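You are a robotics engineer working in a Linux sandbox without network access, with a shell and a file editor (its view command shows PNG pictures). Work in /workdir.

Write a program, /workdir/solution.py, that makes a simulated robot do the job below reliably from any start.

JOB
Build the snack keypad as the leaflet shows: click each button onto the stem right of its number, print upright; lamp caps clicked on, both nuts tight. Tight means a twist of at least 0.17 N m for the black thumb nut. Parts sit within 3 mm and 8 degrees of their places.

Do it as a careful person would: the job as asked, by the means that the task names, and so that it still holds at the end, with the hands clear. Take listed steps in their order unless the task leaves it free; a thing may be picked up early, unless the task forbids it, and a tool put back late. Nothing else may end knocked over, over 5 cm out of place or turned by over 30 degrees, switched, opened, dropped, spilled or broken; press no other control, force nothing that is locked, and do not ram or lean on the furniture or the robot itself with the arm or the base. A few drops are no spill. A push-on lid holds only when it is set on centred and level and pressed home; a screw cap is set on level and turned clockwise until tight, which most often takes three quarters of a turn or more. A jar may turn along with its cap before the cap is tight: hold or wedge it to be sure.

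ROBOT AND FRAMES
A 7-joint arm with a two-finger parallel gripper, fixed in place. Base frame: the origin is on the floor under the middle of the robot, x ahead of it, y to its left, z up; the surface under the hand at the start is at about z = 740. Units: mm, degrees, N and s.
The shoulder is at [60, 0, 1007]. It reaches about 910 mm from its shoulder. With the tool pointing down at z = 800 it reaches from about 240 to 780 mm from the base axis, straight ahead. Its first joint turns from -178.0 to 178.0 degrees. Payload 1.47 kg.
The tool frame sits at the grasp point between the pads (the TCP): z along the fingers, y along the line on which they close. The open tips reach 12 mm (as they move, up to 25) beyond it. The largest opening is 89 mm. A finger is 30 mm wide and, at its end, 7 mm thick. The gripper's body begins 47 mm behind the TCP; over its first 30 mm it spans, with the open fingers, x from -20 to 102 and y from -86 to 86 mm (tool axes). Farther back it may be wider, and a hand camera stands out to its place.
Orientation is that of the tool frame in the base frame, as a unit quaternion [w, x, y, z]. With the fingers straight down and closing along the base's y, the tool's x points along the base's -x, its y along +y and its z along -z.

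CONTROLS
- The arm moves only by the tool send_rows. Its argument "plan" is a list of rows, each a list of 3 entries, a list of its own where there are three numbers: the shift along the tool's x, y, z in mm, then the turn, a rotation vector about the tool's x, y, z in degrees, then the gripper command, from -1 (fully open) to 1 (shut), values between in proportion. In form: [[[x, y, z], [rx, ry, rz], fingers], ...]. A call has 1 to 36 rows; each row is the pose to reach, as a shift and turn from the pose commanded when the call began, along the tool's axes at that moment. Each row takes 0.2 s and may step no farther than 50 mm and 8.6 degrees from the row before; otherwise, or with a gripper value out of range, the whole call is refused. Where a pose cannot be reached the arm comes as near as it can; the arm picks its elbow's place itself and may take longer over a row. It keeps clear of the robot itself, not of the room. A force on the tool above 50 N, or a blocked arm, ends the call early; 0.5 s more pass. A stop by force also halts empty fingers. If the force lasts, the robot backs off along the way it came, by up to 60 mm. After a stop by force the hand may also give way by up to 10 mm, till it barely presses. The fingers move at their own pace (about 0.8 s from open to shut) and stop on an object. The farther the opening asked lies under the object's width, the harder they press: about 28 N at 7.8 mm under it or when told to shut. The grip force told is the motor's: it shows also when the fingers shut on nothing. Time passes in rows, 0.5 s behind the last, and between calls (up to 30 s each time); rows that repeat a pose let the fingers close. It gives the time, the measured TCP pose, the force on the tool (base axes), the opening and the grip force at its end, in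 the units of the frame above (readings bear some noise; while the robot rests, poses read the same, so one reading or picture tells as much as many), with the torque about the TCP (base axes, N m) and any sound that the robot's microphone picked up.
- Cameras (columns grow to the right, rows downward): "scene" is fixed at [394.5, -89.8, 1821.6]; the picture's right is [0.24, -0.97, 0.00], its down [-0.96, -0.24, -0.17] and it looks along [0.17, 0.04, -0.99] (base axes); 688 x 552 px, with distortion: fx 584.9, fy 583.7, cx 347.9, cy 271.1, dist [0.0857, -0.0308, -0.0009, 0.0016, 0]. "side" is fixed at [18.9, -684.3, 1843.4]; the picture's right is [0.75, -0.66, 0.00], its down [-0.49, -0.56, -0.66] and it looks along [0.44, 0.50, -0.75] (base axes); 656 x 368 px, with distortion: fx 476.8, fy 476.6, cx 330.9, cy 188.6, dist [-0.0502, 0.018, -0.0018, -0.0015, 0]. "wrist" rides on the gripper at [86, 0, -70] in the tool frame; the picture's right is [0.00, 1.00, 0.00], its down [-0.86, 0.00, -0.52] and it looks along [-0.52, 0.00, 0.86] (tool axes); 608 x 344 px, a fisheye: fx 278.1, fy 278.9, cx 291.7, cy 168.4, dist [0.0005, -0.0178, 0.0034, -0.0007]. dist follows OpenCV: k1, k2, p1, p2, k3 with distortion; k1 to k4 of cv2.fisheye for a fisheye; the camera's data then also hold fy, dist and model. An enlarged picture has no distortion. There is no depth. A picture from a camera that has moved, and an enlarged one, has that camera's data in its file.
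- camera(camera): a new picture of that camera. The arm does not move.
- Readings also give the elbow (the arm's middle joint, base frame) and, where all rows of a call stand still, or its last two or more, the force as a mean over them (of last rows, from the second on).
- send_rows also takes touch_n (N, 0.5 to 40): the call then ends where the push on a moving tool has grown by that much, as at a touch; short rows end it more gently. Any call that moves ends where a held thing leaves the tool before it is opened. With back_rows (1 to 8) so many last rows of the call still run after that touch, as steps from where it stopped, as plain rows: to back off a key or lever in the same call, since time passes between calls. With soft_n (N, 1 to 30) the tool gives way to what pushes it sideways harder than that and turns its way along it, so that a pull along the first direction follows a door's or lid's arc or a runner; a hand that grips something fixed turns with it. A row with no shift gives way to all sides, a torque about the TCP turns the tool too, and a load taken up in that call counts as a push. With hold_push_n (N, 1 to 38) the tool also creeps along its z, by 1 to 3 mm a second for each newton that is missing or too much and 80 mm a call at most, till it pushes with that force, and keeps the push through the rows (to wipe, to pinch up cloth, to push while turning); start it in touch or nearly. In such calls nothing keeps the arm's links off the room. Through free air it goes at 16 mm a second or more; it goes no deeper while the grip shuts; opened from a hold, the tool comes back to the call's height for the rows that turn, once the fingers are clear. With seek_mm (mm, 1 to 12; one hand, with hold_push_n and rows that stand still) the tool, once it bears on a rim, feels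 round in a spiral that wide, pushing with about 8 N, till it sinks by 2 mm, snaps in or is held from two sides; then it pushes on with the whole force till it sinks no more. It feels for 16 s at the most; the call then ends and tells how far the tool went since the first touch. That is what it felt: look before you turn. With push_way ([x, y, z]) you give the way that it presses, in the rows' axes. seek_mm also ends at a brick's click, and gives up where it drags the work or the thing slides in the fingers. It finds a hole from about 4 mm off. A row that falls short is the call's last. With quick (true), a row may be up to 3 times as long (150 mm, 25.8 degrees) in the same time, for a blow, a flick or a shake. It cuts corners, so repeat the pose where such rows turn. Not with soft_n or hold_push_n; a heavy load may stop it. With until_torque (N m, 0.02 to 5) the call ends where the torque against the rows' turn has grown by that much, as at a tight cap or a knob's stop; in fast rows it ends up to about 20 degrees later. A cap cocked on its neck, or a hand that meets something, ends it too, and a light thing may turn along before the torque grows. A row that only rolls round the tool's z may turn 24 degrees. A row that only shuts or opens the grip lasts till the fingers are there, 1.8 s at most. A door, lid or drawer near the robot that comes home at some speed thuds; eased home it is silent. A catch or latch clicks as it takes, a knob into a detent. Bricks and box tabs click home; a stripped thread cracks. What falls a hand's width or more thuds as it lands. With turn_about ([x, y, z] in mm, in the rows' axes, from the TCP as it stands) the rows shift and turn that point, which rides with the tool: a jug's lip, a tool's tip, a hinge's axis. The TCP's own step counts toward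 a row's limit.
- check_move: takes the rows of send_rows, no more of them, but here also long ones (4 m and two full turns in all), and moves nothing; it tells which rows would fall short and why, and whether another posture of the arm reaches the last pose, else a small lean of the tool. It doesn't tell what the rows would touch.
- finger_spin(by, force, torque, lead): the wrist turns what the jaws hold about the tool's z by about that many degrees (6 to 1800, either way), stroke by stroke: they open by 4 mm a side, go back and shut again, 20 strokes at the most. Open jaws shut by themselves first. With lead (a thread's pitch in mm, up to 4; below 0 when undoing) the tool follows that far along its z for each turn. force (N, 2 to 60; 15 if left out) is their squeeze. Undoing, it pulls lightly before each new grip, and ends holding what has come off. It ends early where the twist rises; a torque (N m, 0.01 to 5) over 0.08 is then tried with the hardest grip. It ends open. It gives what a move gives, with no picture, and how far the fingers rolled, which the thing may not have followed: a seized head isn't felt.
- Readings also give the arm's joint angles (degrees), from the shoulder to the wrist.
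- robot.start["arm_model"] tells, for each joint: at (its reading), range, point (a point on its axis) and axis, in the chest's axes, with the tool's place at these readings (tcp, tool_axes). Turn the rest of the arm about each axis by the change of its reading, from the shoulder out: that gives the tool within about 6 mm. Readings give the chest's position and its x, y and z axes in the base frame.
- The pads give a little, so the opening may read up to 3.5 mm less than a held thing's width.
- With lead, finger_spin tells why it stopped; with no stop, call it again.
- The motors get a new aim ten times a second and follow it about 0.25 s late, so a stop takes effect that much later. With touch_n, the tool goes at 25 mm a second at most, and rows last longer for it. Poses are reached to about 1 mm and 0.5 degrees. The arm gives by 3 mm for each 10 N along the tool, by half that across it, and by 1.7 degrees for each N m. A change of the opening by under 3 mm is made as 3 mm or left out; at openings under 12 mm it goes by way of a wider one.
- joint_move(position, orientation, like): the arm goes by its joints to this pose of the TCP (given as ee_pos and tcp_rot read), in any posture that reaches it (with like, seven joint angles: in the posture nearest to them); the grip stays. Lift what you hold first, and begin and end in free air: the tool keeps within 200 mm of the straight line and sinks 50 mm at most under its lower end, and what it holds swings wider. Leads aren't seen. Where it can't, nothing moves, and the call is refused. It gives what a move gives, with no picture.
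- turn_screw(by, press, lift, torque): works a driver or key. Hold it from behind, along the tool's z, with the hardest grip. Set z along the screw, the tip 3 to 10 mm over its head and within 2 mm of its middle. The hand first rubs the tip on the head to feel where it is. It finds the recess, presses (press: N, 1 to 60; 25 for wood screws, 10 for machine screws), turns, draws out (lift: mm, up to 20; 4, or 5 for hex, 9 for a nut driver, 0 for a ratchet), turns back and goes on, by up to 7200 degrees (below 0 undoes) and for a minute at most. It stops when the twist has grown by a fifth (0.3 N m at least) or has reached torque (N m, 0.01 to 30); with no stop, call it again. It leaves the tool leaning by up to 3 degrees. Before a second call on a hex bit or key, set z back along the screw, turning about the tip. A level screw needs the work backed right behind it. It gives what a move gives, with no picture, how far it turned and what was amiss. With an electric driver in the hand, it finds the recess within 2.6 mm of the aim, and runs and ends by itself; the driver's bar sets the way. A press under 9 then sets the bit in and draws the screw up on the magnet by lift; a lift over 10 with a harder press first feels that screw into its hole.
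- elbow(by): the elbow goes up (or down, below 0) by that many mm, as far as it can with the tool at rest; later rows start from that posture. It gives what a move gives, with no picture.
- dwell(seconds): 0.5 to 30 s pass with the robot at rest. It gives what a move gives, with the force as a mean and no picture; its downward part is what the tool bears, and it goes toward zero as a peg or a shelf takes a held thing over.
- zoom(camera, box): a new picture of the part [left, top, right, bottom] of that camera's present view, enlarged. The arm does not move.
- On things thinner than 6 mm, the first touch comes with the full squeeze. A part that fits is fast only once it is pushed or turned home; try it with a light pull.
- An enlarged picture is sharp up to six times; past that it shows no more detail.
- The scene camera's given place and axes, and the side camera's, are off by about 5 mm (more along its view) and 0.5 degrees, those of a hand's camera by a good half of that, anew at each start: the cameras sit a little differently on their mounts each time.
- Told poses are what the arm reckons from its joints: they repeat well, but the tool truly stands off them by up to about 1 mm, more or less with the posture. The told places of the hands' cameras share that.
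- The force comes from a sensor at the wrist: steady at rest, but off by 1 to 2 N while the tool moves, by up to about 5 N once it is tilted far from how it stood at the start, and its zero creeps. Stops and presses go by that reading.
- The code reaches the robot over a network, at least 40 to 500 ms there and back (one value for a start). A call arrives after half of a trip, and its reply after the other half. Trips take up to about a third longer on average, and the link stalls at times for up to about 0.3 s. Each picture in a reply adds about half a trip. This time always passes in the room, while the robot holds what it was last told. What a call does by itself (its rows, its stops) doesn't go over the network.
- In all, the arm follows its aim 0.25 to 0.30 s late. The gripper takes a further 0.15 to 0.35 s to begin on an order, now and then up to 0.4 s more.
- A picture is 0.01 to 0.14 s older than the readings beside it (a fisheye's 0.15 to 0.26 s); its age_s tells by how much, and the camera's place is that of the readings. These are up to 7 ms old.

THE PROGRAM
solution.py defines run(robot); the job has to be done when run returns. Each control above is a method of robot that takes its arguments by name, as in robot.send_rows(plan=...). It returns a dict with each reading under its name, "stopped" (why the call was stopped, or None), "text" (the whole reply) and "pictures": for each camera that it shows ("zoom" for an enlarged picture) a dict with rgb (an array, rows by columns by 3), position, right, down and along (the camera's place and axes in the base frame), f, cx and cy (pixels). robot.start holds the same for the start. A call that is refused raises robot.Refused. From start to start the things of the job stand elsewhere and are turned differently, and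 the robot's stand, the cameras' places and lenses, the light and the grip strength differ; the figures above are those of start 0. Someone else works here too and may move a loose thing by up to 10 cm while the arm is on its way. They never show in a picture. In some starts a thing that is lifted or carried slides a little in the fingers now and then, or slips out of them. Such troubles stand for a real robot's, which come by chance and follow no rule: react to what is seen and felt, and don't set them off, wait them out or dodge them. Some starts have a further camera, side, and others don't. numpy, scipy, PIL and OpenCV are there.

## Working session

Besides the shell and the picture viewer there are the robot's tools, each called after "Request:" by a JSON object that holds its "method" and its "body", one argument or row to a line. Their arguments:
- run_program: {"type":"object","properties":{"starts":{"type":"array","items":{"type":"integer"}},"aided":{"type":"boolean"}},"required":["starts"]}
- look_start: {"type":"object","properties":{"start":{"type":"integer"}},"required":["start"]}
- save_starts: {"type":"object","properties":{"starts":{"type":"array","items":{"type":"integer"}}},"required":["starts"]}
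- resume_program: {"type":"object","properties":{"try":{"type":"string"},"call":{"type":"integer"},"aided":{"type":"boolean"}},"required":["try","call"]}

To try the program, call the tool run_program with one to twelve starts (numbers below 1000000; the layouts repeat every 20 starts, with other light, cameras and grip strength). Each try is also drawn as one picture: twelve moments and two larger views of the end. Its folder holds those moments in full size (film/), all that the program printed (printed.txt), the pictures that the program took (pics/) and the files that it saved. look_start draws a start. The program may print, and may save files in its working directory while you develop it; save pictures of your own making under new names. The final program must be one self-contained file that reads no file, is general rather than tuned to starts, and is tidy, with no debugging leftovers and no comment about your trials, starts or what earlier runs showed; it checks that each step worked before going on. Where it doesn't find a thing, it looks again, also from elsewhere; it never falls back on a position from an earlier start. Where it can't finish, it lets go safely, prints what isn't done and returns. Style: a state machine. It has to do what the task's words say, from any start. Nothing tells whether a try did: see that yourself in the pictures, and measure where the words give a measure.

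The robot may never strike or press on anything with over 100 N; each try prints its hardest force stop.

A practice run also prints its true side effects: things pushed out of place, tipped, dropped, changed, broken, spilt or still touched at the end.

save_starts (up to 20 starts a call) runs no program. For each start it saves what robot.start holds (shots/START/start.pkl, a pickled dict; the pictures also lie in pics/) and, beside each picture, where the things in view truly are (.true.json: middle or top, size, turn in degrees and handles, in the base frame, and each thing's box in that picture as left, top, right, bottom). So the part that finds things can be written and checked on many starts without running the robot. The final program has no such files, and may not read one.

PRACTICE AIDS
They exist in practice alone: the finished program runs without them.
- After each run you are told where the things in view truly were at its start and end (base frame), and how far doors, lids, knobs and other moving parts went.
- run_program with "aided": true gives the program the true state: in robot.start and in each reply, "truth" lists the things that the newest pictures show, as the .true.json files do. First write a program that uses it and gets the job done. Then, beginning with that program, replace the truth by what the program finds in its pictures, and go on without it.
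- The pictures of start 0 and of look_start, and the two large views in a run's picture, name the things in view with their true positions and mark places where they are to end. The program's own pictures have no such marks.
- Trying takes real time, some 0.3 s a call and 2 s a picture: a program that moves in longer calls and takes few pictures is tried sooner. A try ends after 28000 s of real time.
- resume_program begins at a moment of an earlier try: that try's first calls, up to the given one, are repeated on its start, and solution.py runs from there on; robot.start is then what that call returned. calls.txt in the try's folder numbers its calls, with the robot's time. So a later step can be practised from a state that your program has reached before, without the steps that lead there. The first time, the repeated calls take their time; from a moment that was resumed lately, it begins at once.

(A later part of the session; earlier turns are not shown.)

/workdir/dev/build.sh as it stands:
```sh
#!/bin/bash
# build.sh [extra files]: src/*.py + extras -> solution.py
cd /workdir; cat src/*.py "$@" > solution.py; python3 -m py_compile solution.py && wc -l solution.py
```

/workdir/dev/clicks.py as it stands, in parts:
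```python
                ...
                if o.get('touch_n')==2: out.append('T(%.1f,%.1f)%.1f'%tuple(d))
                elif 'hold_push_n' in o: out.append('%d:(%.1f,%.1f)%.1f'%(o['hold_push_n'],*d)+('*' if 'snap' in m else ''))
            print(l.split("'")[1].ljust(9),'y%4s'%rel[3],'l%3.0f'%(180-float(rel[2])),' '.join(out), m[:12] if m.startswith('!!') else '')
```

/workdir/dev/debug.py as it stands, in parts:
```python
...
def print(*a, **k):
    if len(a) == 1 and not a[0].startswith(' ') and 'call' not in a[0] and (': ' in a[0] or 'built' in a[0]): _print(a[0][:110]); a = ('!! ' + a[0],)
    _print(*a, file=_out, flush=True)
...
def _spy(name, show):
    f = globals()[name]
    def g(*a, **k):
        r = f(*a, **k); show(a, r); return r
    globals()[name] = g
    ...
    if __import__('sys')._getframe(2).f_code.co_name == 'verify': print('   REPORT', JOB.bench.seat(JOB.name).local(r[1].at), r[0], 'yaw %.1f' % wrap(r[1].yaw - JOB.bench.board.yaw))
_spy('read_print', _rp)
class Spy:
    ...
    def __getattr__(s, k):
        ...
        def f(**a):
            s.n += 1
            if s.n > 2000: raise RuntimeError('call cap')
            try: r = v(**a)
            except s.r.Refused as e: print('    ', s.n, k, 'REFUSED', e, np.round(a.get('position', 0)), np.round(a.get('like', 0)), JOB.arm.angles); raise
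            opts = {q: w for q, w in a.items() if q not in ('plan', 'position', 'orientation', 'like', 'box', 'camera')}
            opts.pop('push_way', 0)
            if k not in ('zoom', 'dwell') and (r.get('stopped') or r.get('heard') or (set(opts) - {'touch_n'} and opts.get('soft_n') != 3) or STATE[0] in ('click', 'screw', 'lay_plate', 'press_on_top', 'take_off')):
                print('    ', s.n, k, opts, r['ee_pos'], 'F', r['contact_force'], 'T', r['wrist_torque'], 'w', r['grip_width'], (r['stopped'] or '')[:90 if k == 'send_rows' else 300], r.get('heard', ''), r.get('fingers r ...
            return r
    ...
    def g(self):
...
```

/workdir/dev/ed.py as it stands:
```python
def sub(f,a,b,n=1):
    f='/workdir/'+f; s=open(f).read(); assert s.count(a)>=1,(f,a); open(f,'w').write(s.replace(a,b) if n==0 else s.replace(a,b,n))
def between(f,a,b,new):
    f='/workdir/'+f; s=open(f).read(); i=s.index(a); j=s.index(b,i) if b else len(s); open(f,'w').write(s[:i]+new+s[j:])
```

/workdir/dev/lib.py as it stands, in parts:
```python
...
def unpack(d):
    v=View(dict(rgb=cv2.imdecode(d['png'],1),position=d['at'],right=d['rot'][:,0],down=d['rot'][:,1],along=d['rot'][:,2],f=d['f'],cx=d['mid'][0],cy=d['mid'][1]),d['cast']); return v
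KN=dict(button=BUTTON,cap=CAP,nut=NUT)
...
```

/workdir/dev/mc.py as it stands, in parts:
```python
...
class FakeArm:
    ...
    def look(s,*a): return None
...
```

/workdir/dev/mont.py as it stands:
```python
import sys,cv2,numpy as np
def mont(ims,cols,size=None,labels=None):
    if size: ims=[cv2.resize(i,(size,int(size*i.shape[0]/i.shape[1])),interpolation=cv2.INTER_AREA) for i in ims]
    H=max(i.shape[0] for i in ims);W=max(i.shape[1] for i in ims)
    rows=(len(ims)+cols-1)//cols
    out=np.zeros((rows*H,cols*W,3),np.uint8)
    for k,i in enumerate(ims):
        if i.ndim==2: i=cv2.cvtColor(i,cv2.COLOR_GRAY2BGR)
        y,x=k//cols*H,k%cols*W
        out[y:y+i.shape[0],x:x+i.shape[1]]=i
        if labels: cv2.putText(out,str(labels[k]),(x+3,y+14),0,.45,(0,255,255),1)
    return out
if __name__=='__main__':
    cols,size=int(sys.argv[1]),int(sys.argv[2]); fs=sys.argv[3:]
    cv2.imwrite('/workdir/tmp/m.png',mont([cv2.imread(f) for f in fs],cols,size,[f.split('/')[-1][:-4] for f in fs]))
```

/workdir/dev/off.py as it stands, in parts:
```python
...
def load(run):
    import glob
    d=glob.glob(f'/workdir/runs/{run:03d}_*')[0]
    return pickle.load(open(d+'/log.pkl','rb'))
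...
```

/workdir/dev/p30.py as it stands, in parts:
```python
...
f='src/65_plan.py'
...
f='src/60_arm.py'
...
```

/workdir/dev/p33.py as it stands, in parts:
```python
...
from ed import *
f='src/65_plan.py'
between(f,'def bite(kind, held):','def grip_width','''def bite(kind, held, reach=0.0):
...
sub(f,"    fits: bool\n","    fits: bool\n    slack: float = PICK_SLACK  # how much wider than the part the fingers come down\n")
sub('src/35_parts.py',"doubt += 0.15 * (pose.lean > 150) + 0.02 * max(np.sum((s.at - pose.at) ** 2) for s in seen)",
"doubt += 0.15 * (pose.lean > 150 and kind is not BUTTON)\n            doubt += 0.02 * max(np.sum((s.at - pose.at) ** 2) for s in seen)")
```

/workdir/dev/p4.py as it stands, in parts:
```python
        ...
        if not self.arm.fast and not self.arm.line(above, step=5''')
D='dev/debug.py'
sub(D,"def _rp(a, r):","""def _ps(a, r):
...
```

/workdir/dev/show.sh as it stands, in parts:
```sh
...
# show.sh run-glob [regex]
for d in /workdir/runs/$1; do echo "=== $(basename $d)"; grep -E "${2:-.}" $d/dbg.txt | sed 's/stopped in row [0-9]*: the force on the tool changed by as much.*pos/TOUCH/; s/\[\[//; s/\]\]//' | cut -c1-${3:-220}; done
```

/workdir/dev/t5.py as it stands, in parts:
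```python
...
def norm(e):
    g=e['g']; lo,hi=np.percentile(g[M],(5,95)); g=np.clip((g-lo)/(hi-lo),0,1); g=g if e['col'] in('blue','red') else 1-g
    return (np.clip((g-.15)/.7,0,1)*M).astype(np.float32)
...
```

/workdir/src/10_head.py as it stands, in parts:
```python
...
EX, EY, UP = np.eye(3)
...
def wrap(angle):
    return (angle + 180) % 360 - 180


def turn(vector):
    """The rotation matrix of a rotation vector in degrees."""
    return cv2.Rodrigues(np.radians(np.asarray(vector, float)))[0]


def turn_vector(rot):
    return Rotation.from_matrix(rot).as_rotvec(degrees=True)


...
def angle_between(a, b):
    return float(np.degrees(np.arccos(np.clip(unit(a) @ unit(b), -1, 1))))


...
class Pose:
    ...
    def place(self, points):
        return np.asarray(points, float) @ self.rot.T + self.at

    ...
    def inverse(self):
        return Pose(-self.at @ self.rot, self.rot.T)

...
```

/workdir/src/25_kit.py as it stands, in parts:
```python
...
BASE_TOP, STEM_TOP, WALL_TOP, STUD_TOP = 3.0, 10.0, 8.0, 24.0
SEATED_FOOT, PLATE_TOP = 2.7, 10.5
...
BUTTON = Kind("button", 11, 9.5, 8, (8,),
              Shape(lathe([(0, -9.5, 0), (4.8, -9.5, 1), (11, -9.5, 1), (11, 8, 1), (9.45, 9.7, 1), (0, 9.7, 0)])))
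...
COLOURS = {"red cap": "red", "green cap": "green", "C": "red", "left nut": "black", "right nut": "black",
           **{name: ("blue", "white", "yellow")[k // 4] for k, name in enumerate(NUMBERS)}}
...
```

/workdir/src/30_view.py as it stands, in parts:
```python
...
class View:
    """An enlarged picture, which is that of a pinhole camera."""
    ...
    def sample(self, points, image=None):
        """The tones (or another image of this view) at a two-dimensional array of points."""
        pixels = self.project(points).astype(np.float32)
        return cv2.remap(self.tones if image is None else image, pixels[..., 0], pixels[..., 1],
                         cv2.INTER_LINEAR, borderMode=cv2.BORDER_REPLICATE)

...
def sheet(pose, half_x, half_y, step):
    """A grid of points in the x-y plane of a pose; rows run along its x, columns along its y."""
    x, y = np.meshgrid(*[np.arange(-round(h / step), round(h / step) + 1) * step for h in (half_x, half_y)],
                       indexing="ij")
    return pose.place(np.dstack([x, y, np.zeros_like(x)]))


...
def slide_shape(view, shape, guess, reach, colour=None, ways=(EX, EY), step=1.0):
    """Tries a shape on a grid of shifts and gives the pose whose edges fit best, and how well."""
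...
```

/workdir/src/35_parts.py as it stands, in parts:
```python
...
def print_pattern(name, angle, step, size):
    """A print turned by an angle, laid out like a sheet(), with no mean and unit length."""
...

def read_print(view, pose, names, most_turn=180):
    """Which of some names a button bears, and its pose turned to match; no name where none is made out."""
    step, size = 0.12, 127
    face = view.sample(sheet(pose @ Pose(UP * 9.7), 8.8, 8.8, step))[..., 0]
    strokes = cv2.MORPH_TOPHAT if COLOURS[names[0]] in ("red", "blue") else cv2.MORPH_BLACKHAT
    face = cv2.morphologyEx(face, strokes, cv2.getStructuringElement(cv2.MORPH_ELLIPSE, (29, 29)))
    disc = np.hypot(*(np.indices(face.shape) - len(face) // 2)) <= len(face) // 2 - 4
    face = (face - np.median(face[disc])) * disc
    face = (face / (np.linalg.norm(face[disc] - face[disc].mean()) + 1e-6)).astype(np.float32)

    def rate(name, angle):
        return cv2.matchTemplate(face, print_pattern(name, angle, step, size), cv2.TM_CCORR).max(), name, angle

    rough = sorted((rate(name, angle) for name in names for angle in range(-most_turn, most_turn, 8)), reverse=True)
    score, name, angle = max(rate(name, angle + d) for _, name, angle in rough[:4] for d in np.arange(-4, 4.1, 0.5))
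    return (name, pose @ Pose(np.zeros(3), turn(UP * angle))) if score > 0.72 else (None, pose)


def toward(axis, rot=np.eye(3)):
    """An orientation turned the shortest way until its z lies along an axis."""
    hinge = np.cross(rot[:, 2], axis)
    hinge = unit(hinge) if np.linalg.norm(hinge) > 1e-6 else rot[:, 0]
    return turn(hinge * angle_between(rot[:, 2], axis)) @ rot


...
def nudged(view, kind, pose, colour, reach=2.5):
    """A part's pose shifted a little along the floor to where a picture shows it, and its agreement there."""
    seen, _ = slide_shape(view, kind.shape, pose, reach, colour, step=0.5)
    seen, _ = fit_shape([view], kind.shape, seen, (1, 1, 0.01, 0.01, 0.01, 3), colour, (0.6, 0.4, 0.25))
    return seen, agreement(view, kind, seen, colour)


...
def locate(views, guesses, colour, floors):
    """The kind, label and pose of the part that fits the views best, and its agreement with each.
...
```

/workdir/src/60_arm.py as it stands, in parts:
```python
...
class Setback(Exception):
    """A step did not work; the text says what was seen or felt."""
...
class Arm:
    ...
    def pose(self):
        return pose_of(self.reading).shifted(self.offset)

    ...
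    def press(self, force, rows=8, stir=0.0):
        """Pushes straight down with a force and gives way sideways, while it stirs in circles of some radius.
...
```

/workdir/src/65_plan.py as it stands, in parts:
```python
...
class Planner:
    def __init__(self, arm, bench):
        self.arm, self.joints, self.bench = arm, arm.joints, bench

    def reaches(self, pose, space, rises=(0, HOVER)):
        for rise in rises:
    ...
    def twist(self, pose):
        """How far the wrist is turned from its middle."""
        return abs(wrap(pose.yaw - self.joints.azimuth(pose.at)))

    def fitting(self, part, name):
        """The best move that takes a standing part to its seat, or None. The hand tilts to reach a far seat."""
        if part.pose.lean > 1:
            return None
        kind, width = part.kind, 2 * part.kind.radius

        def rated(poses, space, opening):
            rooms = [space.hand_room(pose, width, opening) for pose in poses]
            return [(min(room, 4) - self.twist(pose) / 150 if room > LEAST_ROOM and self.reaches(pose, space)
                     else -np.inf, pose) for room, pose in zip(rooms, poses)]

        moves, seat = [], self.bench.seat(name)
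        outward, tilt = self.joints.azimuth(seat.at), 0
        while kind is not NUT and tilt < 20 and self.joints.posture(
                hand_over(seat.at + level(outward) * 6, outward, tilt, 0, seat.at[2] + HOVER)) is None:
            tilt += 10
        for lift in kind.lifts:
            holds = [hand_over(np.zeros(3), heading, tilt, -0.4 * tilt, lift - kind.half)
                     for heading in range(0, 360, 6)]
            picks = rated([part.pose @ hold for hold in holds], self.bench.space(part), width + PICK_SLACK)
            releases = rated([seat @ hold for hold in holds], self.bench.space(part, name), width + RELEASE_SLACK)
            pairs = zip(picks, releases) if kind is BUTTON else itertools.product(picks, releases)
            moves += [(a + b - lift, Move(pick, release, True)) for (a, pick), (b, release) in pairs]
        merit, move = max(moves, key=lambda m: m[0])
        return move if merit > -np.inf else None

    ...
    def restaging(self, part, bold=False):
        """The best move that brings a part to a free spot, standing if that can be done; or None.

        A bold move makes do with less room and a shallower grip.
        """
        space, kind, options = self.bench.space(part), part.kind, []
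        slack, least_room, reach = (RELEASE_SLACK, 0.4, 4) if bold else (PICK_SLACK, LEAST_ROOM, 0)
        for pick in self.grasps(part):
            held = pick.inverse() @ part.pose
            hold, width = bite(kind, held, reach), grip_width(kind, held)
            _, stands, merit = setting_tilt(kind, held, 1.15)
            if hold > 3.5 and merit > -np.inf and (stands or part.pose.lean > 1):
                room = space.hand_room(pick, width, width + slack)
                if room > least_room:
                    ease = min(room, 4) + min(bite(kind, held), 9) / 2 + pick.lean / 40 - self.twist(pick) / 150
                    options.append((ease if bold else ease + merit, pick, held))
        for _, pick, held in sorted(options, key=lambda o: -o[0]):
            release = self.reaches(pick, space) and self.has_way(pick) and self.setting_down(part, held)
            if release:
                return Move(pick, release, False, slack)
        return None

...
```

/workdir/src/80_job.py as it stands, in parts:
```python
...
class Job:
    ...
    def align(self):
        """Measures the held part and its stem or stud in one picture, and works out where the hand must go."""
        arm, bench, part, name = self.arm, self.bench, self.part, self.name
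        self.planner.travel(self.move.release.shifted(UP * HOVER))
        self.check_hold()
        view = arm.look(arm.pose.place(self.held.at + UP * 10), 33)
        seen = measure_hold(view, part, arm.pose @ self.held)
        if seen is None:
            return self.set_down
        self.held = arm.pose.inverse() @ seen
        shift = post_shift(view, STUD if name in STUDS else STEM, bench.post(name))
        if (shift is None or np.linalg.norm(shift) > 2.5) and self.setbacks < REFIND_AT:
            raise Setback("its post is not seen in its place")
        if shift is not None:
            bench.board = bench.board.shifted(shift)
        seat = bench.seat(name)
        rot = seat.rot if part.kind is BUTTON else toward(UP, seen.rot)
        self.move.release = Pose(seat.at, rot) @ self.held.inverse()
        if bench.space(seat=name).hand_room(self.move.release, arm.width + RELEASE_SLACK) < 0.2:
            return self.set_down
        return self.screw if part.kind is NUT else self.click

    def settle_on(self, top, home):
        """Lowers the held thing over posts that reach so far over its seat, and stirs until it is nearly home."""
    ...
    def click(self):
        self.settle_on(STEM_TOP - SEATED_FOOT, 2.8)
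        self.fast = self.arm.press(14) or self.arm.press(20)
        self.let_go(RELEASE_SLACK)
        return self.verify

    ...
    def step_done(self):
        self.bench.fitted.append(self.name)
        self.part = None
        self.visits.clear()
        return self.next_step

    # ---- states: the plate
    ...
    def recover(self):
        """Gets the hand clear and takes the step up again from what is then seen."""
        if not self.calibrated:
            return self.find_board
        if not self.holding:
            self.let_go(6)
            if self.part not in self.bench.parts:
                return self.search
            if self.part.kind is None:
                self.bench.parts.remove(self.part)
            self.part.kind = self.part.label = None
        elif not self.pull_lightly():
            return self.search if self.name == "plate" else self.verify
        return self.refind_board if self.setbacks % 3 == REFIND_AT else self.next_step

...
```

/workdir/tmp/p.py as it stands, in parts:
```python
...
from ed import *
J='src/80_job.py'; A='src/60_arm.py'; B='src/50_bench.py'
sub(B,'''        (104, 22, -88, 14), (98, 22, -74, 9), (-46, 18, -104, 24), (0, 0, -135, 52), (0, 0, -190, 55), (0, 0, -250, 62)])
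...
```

View /workdir/tmp/m.png

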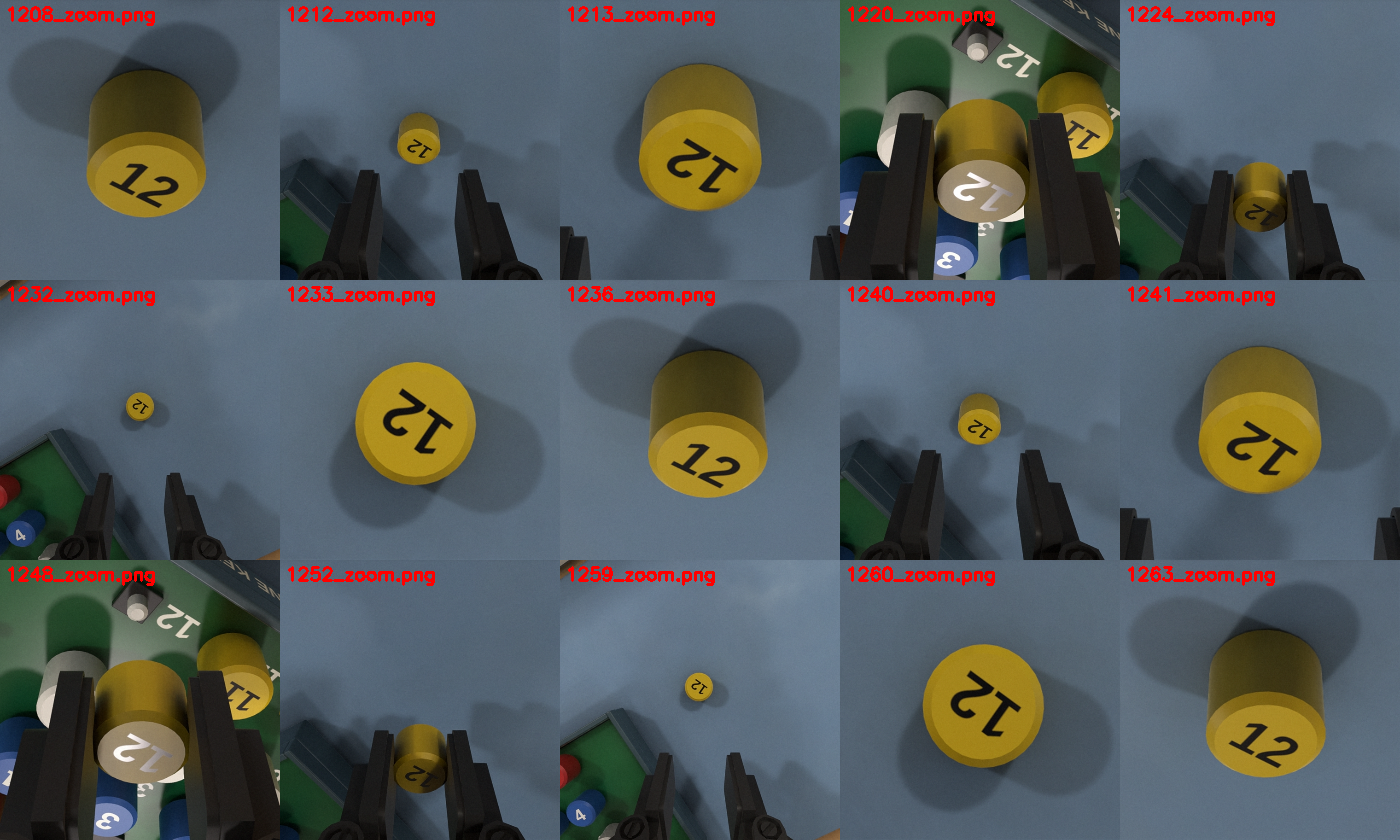

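```bash
cd /workdir && awk '/^examine \[\[.C.\]\]/{f=1} /^step_done \[\[.C.\]\]/{f=0} f' runs/032_start314/dbg.txt | sed "s/stopped in row/@/; s/: the force on the tool.*//; s/'hold_push_n'/hp/; s/'soft_n'/s/; s/send_rows//; s/'touch_n'/t/" | cut -c1-135 | grep -v "^plan\|^examine\|t: 4" | head -24; grep -h "dyaw" runs/03[023]_start*/dbg.txt | awk '{print $NF}' | python3 -c "
import sys,numpy as np
a=np.array([float(x) for x in sys.stdin]); print(len(a), np.sort(abs(a))[-12:])"; grep -h "REPORT" runs/03[023]_start*/dbg.txt | awk '{print $NF}' | python3 -c "
import sys,numpy as np
a=np.array([float(x) for x in sys.stdin]); print(len(a), np.sort(abs(a))[-12:])"; grep -h "hold BAD" runs/03[023]_start*/dbg.txt | cut -c1-80; python3 - <<'E'
import cv2,glob,numpy as np,re,json
fs=sorted(glob.glob('/workdir/runs/034_start401/pics/*_zoom.png'),key=lambda f:int(re.findall(r'/(\d+)_zoom',f)[0]))
sel=[f for f in fs[14:60] if (lambda p:abs(p[1]-96)<130 and p[0]>690)(json.load(open(f.replace('png','json')))['position'])][:4]
ims=[cv2.putText(cv2.resize(cv2.imread(f),(330,330)),f.split('/')[-1],(5,20),0,0.6,(0,0,255),2) for f in sel]
cv2.imwrite('/workdir/tmp/m.png',np.hstack(ims))
E
```

```text
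   locate red button C [502.9 233.1 757.9] lean0.0 yaw52 ax23 [1.08 1.01]
   fit note_mat_edge mat [ 0.15  0.   -0.  ] [-0. -0.  0.] score 0.66 None
   move red fits [502.9 233.1 781.7] lean180.0 yaw52 ax-157 -> [664.6 -27.1 808.4] lean180.0 yaw0 ax-174 cpu 0.4
pick [['C']] call 156 t=260
   seen [-0.02 -0.27 -0.  ] m 0.95
   held [-0.  -0.  23.7] lean179.9 yaw0 ax26 w 22.0 q [ 28.  17.  -0. 120.   0.  43. -24.]
align [['C']] call 164 t=275
   hold OK [-0.   -0.23 -0.  ] tip 0.7 m 0.82 dyaw -0.5
   post [-0.55  0.18  0.  ] m 0.67
   release [664.  -26.6 808.2] lean179.9 yaw1 ax-25 offset [-0.44 -0.04  0.47]
click [['C']] call 168 t=279
     172  {t: 2} [664.6, -27.0, 812.7] F [-0.2, 0.4, 0.1] T [-0.03, 0.04, 0.0] w 22.0 @ 5
     173  {hp: 4, s: 1} [664.3, -26.8, 808.7] F [-2.1, 0.2, 5.4] T [0.02, 0.1, 0.01] w 21.6   
     174  {hp: 14, s: 1.75} [664.1, -26.8, 807.8] F [-1.7, -0.2, 13.4] T [0.01, 0.06, 0.02] w 21.6  snap 
     175  {hp: 2, s: 1} [664.1, -26.8, 807.8] F [-0.1, 0.2, 4.7] T [0.08, 0.02, 0.04] w 21.6   
     176  {} [664.1, -26.9, 807.8] F [-0.2, 0.0, 0.3] T [0.0, -0.03, 0.01] w 26.4   
     177  {} [663.5, -26.7, 850.0] F [-0.1, 0.0, 0.3] T [0.0, -0.01, 0.0] w 26.4   
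verify [['C']] call 177 t=297
   fit verify button [-0.09 -0.27 -0.12] [-0.01  0.31 -0.  ] score 0.74 agree 0.91
   REPORT [-0.09 -0.02  0.38] C yaw -8.0
451 [ 2.   2.   2.   2.   2.1  2.1  2.1  2.1  2.1  2.4  3.1 15. ]
340 [2.  2.  2.  2.  2.  2.  2.  2.  2.  2.  2.5 8. ]
   hold BAD [ 1.15 -1.12 -0.  ] tip 0.9 m 0.65 None
   hold BAD [-0.75  0.18 -0.  ] tip 1.0 m 0.74 None
   hold BAD [ 0.09  0.71 -0.  ] tip 1.0 m 0.76 None
   hold BAD [-0.28  0.27 -0.  ] tip 0.6 m 0.75 None
   hold BAD [ 0.13  0.59 -0.  ] tip 1.1 m 0.73 None
   hold BAD [-0.31  0.33 -0.  ] tip 0.7 m 0.75 None
   hold BAD [ 1.95  0.19 -0.  ] tip 3.9 m 0.59 None
   hold BAD [ 1.64 -1.52 -0.  ] tip 0.6 m 0.61 None
   hold BAD [-0.26  0.25 -0.  ] tip 0.8 m 0.74 None
   hold BAD [ 1.81  1.61 -0.  ] tip 2.0 m 0.54 None
   hold BAD [ 1.44 -1.82 -0.  ] tip 1.4 m 0.58 None
   hold BAD [ 0.95 -1.46 -0.  ] tip 1.0 m 0.65 None
   hold BAD [ 1.31 -1.56 -0.  ] tip 1.2 m 0.65 None
   hold BAD [-1.86 -2.22 -0.  ] tip 2.3 m 0.57 None
   hold BAD [-0.1 -0.6 -0. ] tip 0.3 m 0.67 None
   hold BAD [1.34 1.03 0.  ] tip 1.1 m 0.58 None
   hold BAD [ 2.26  0.01 -0.  ] tip 0.8 m 0.64 None
   hold BAD [ 1.86  1.58 -0.  ] tip 2.4 m 0.58 None
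   hold BAD [ 2.45  1.3  -0.  ] tip 0.6 m 0.48 None
   hold BAD [ 0.61 -1.91 -0.  ] tip 1.5 m 0.41 None
   hold BAD [ 1.71  1.51 -0.  ] tip 1.9 m 0.60 None
   hold BAD [-1.53  1.11 -0.  ] tip 1.6 m 0.58 None
   hold BAD [ 1.71 -1.52 -0.  ] tip 1.3 m 0.59 None
   hold BAD [ 2.09  0.98 -0.  ] tip 1.2 m 0.59 None
```

View /workdir/tmp/m.png

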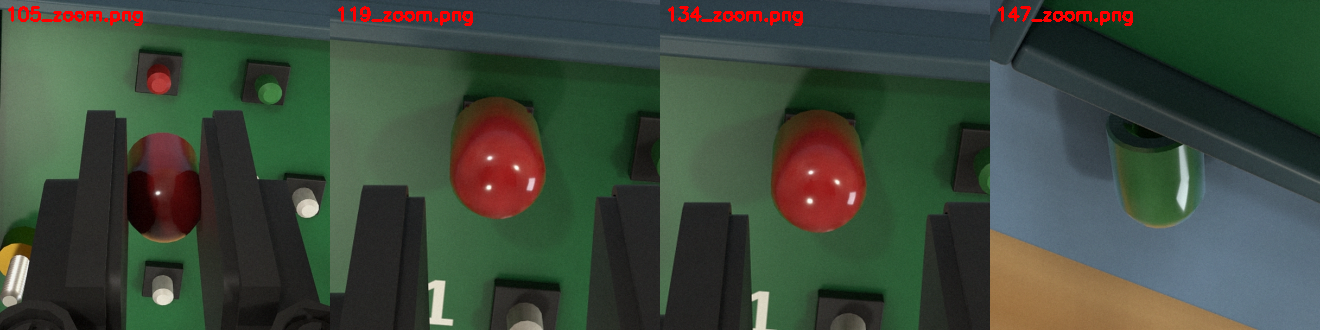

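```bash
cd /workdir && python3 - <<'E'
import sys; sys.path.insert(0,'dev')
from ed import sub, between
P='src/35_parts.py'
between(P,'def read_print(','def toward(','''def match_print(face, names, most_turn, step):
    """The score, name and angle of the print that is most like the light strokes on a button's face."""
    face = cv2.morphologyEx(face, cv2.MORPH_TOPHAT, cv2.getStructuringElement(cv2.MORPH_ELLIPSE, (29, 29)))
    disc = np.hypot(*(np.indices(face.shape) - len(face) // 2)) <= len(face) // 2 - 4
    face = (face - np.median(face[disc])) * disc
    face = (face / (np.linalg.norm(face[disc] - face[disc].mean()) + 1e-6)).astype(np.float32)

    def rate(name, angle):
        pattern = print_pattern(name, angle, step, len(face) - 20)
        return cv2.matchTemplate(face, pattern, cv2.TM_CCORR).max(), name, angle

    rough = sorted((rate(name, angle) for name in names for angle in range(-most_turn, most_turn, 8)), reverse=True)
    return max(rate(name, angle + d) for _, name, angle in rough[:4] for d in np.arange(-4, 4.1, 0.5))


def read_print(view, pose, names, most_turn=180):
    """Which of some names a button bears, and its pose turned to match; no name where none is made out.

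    Glare can hide a print's brightness or reverse it; it then still differs from the button in colour.
    """
    step, colour = 0.12, COLOURS[names[0]]
    light, warm, _ = np.moveaxis(view.sample(sheet(pose @ Pose(UP * 9.7), 8.8, 8.8, step)), -1, 0)
    light = light if colour in ("red", "blue") else -light
    for face in (light, warm if colour == "blue" else -warm, -light):
        score, name, angle = match_print(np.ascontiguousarray(face), names, most_turn, step)
        if score > 0.72:
            return name, pose @ Pose(np.zeros(3), turn(UP * angle))
    return None, pose


''')
L='src/65_plan.py'
sub(L,'''        self.arm, self.joints, self.bench = arm, arm.joints, bench
''','''        self.arm, self.joints, self.bench = arm, arm.joints, bench
        self.troubles = []  # hand poses at which something went wrong in this step
''')
sub(L,'''    def fitting(self, part, name):''','''    def drawback(self, pose):
        """What speaks against a pose: a twisted wrist, and trouble with the hand turned that way at that place."""
        alike = [np.linalg.norm((pose.at - other.at)[:2]) < 30 and angle_between(pose.rot[:, 0], other.rot[:, 0]) < 25
                 for other in self.troubles]
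        return self.twist(pose) / 150 + 1.5 * sum(alike)

    def fitting(self, part, name):''')
sub(L,'min(room, 4) - self.twist(pose) / 150 if','min(room, 4) - self.drawback(pose) if')
sub(L,'pick.lean / 40 - self.twist(pick) / 150','pick.lean / 40 - self.drawback(pick)')
J='src/80_job.py'
sub(J,'''        if seen is None:
            return self.set_down
        self.held = arm.pose.inverse() @ seen
        shift''','''        if seen is None:
            self.planner.troubles.append(arm.pose)
            return self.set_down
        self.held = arm.pose.inverse() @ seen
        shift''')
sub(J,'''        self.settle_on(STEM_TOP - SEATED_FOOT, 2.8)
        self.fast = self.arm.press(14) or self.arm.press(20)
''','''        """Sets the part on its stem and presses it home, once a button's print is seen to be upright there."""
        arm, name = self.arm, self.name
        self.settle_on(STEM_TOP - SEATED_FOOT, 2.8)
        if self.part.kind is BUTTON:
            view = arm.look(arm.pose.place(self.held.at), 26)
            label, seen = read_print(view, arm.pose @ self.held, [name], 40)
            if label and abs(wrap(seen.yaw - self.bench.board.yaw)) > 4:
                raise Setback("it has turned in the fingers")
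        self.fast = arm.press(14) or arm.press(20)
''')
sub(J,'''        self.visits.clear()
''','''        self.visits.clear()
        self.planner.troubles.clear()
''')
sub(J,'''            return self.find_board
        if not self.holding:''','''            return self.find_board
        self.planner.troubles.append(self.arm.pose)
        if not self.holding:''')
sub('dev/debug.py',"_spy('read_print', _rp)","""    if __import__('sys')._getframe(2).f_code.co_name == 'click': print('   PRECLICK', r[0], 'yaw %.1f' % wrap(r[1].yaw - JOB.bench.board.yaw))
_spy('read_print', _rp)""")
E
awk 'length>120{print FILENAME": "FNR}' src/*.py; cd dev; cat > t47.py <<'E'
from lib import *
import sys
n=0
for run in sorted(glob.glob('/workdir/runs/0[23]*_start*/log.pkl')):
    r=run.split('/')[-2]
    if r<'027': continue
    for e in pickle.load(open(run,'rb')):
        if e['tag']=='hold' and e['kind']=='button' and e['pose'] is None:
            v=unpack(e['views'][0]); g=Pose(*e['guess']); s,m=nudged(v,BUTTON,g,e['colour'],1.5)
            if np.linalg.norm(s.at-g.at)>1.2: continue
            T=v.sample(sheet(s @ Pose(UP * 9.7), 8.8, 8.8, .12)); l,w=T[...,0],T[...,1]
            l=l if e['colour'] in('red','blue') else -l; w=w if e['colour']=='blue' else -w
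            print(r,e['step'],[(round(float(a),2),float(c)) for a,b,c in (match_print(np.ascontiguousarray(f),[e['step']],40,.12) for f in (l,w,-l))])
for k in (1220,1248):
    d=json.load(open(f'/workdir/runs/034_start403/pics/{k}_zoom.json')); d['rgb']=cv2.imread(f'/workdir/runs/034_start403/pics/{k}_zoom.png')[...,::-1]
    v=View(d); g=Pose(np.array([558,-227,784+45.])); s,_=slide_shape(v,BUTTON.shape,g,8,'yellow'); s,m=nudged(v,BUTTON,s,'yellow')
    T=v.sample(sheet(s @ Pose(UP * 9.7), 8.8, 8.8, .12)); print(k,s.at,m,[(round(float(a),2),float(c)) for a,b,c in (match_print(np.ascontiguousarray(f),['12'],40,.12) for f in (-T[...,0],-T[...,1],T[...,0]))])
E
timeout 500 python3 t47.py
```

```text
027_start263 12 [(0.33, -41.5), (0.92, 0.0), (0.86, 0.0)]
027_start268 10 [(0.36, 0.5), (0.91, 0.0), (0.87, 0.5)]
028_start263 12 [(0.34, -41.5), (0.92, 0.5), (0.89, 0.0)]
028_start263 12 [(0.34, -40.0), (0.92, 0.0), (0.92, 0.0)]
028_start263 12 [(0.34, -41.5), (0.91, 0.0), (0.87, 0.0)]
028_start263 12 [(0.34, -40.0), (0.91, 0.0), (0.91, 0.0)]
028_start263 12 [(0.34, -40.0), (0.92, 1.5), (0.88, 0.0)]
028_start263 12 [(0.34, -41.5), (0.91, 0.0), (0.89, 0.0)]
028_start263 12 [(0.34, -40.0), (0.91, 0.0), (0.92, 0.0)]
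028_start263 12 [(0.33, -40.0), (0.92, 0.5), (0.81, 0.0)]
030_start303 12 [(0.32, -40.0), (0.92, 1.0), (0.81, 0.0)]
030_start303 12 [(0.33, -40.0), (0.91, 0.0), (0.82, 0.0)]
030_start303 12 [(0.31, -42.5), (0.91, 1.5), (0.76, 0.0)]
030_start303 12 [(0.33, -41.5), (0.91, 0.0), (0.86, 0.0)]
030_start303 12 [(0.32, -42.5), (0.92, 0.0), (0.84, 0.0)]
030_start308 12 [(0.34, -42.5), (0.9, 0.0), (0.91, 0.0)]
032_start312 8 [(0.36, 35.0), (0.73, -1.0), (0.8, 1.0)]
1220 [ 558.21 -224.29  829.  ] 0.7224500403257301 [(0.33, -40.0), (0.9, 0.5), (0.83, 0.0)]
1248 [ 558.18 -224.17  829.  ] 0.7453990372111079 [(0.32, -40.0), (0.91, 0.0), (0.8, 0.0)]
```

```bash
cd /workdir/dev; cat > t48.py <<'E'
from lib import *
import sys
k=int(sys.argv[1]); n=bad=0; t=time.time()
for i,run in enumerate(sorted(glob.glob('/workdir/runs/03[02]_start*/log.pkl'))):
    if i%2!=k: continue
    for j,e in enumerate(pickle.load(open(run,'rb'))):
        if e['tag']!='locate' or e['colour'] in('black','green'): continue
        p=Pose(*e['pose'])
        if p.lean<1 and e['label'] and j%6: continue
        vs=[unpack(d) for d in e['views']]
        kind,label,pose,marks=locate(vs,[(KN[a],Pose(*b)) for a,b in e['guesses']],e['colour'],e['floors']); n+=1
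        if kind.name!=e['kind'] or label!=e['label'] or (label and np.linalg.norm(turn_vector(pose.rot@p.rot.T))>5):
            bad+=1; print(run.split('/')[-2],e['step'],e['kind'],e['label'],round(p.lean),np.round(e['match'],2),'->',kind.name,label,round(pose.lean),np.round(marks,2),flush=True)
print(n,bad,round(time.time()-t))
E
(OMP_NUM_THREADS=1 timeout 520 python3 t48.py 0 > ../tmp/a.txt 2>&1 & OMP_NUM_THREADS=1 timeout 520 python3 t48.py 1 > ../tmp/b.txt 2>&1; wait); cat ../tmp/a.txt ../tmp/b.txt | cut -c1-160 | head -30
```

```text
56 0 40
46 0 32
```

```bash
cd /workdir/dev; timeout 200 python3 mc.py 20 26 | cut -c1-200; cd ..; bash dev/build.sh dev/debug.py; rm -rf keep/src_035; cp -r src keep/src_035
```

```text
20 picks 22 maxplans 2 top 957 14s []
21 picks 26 maxplans 3 top 957 21s []
22 picks 21 maxplans 3 top 957 11s []
23 picks 25 maxplans 3 top 957 17s []
24 picks 25 maxplans 4 top 957 17s []
25 picks 22 maxplans 2 top 957 13s []
1954 solution.py
```

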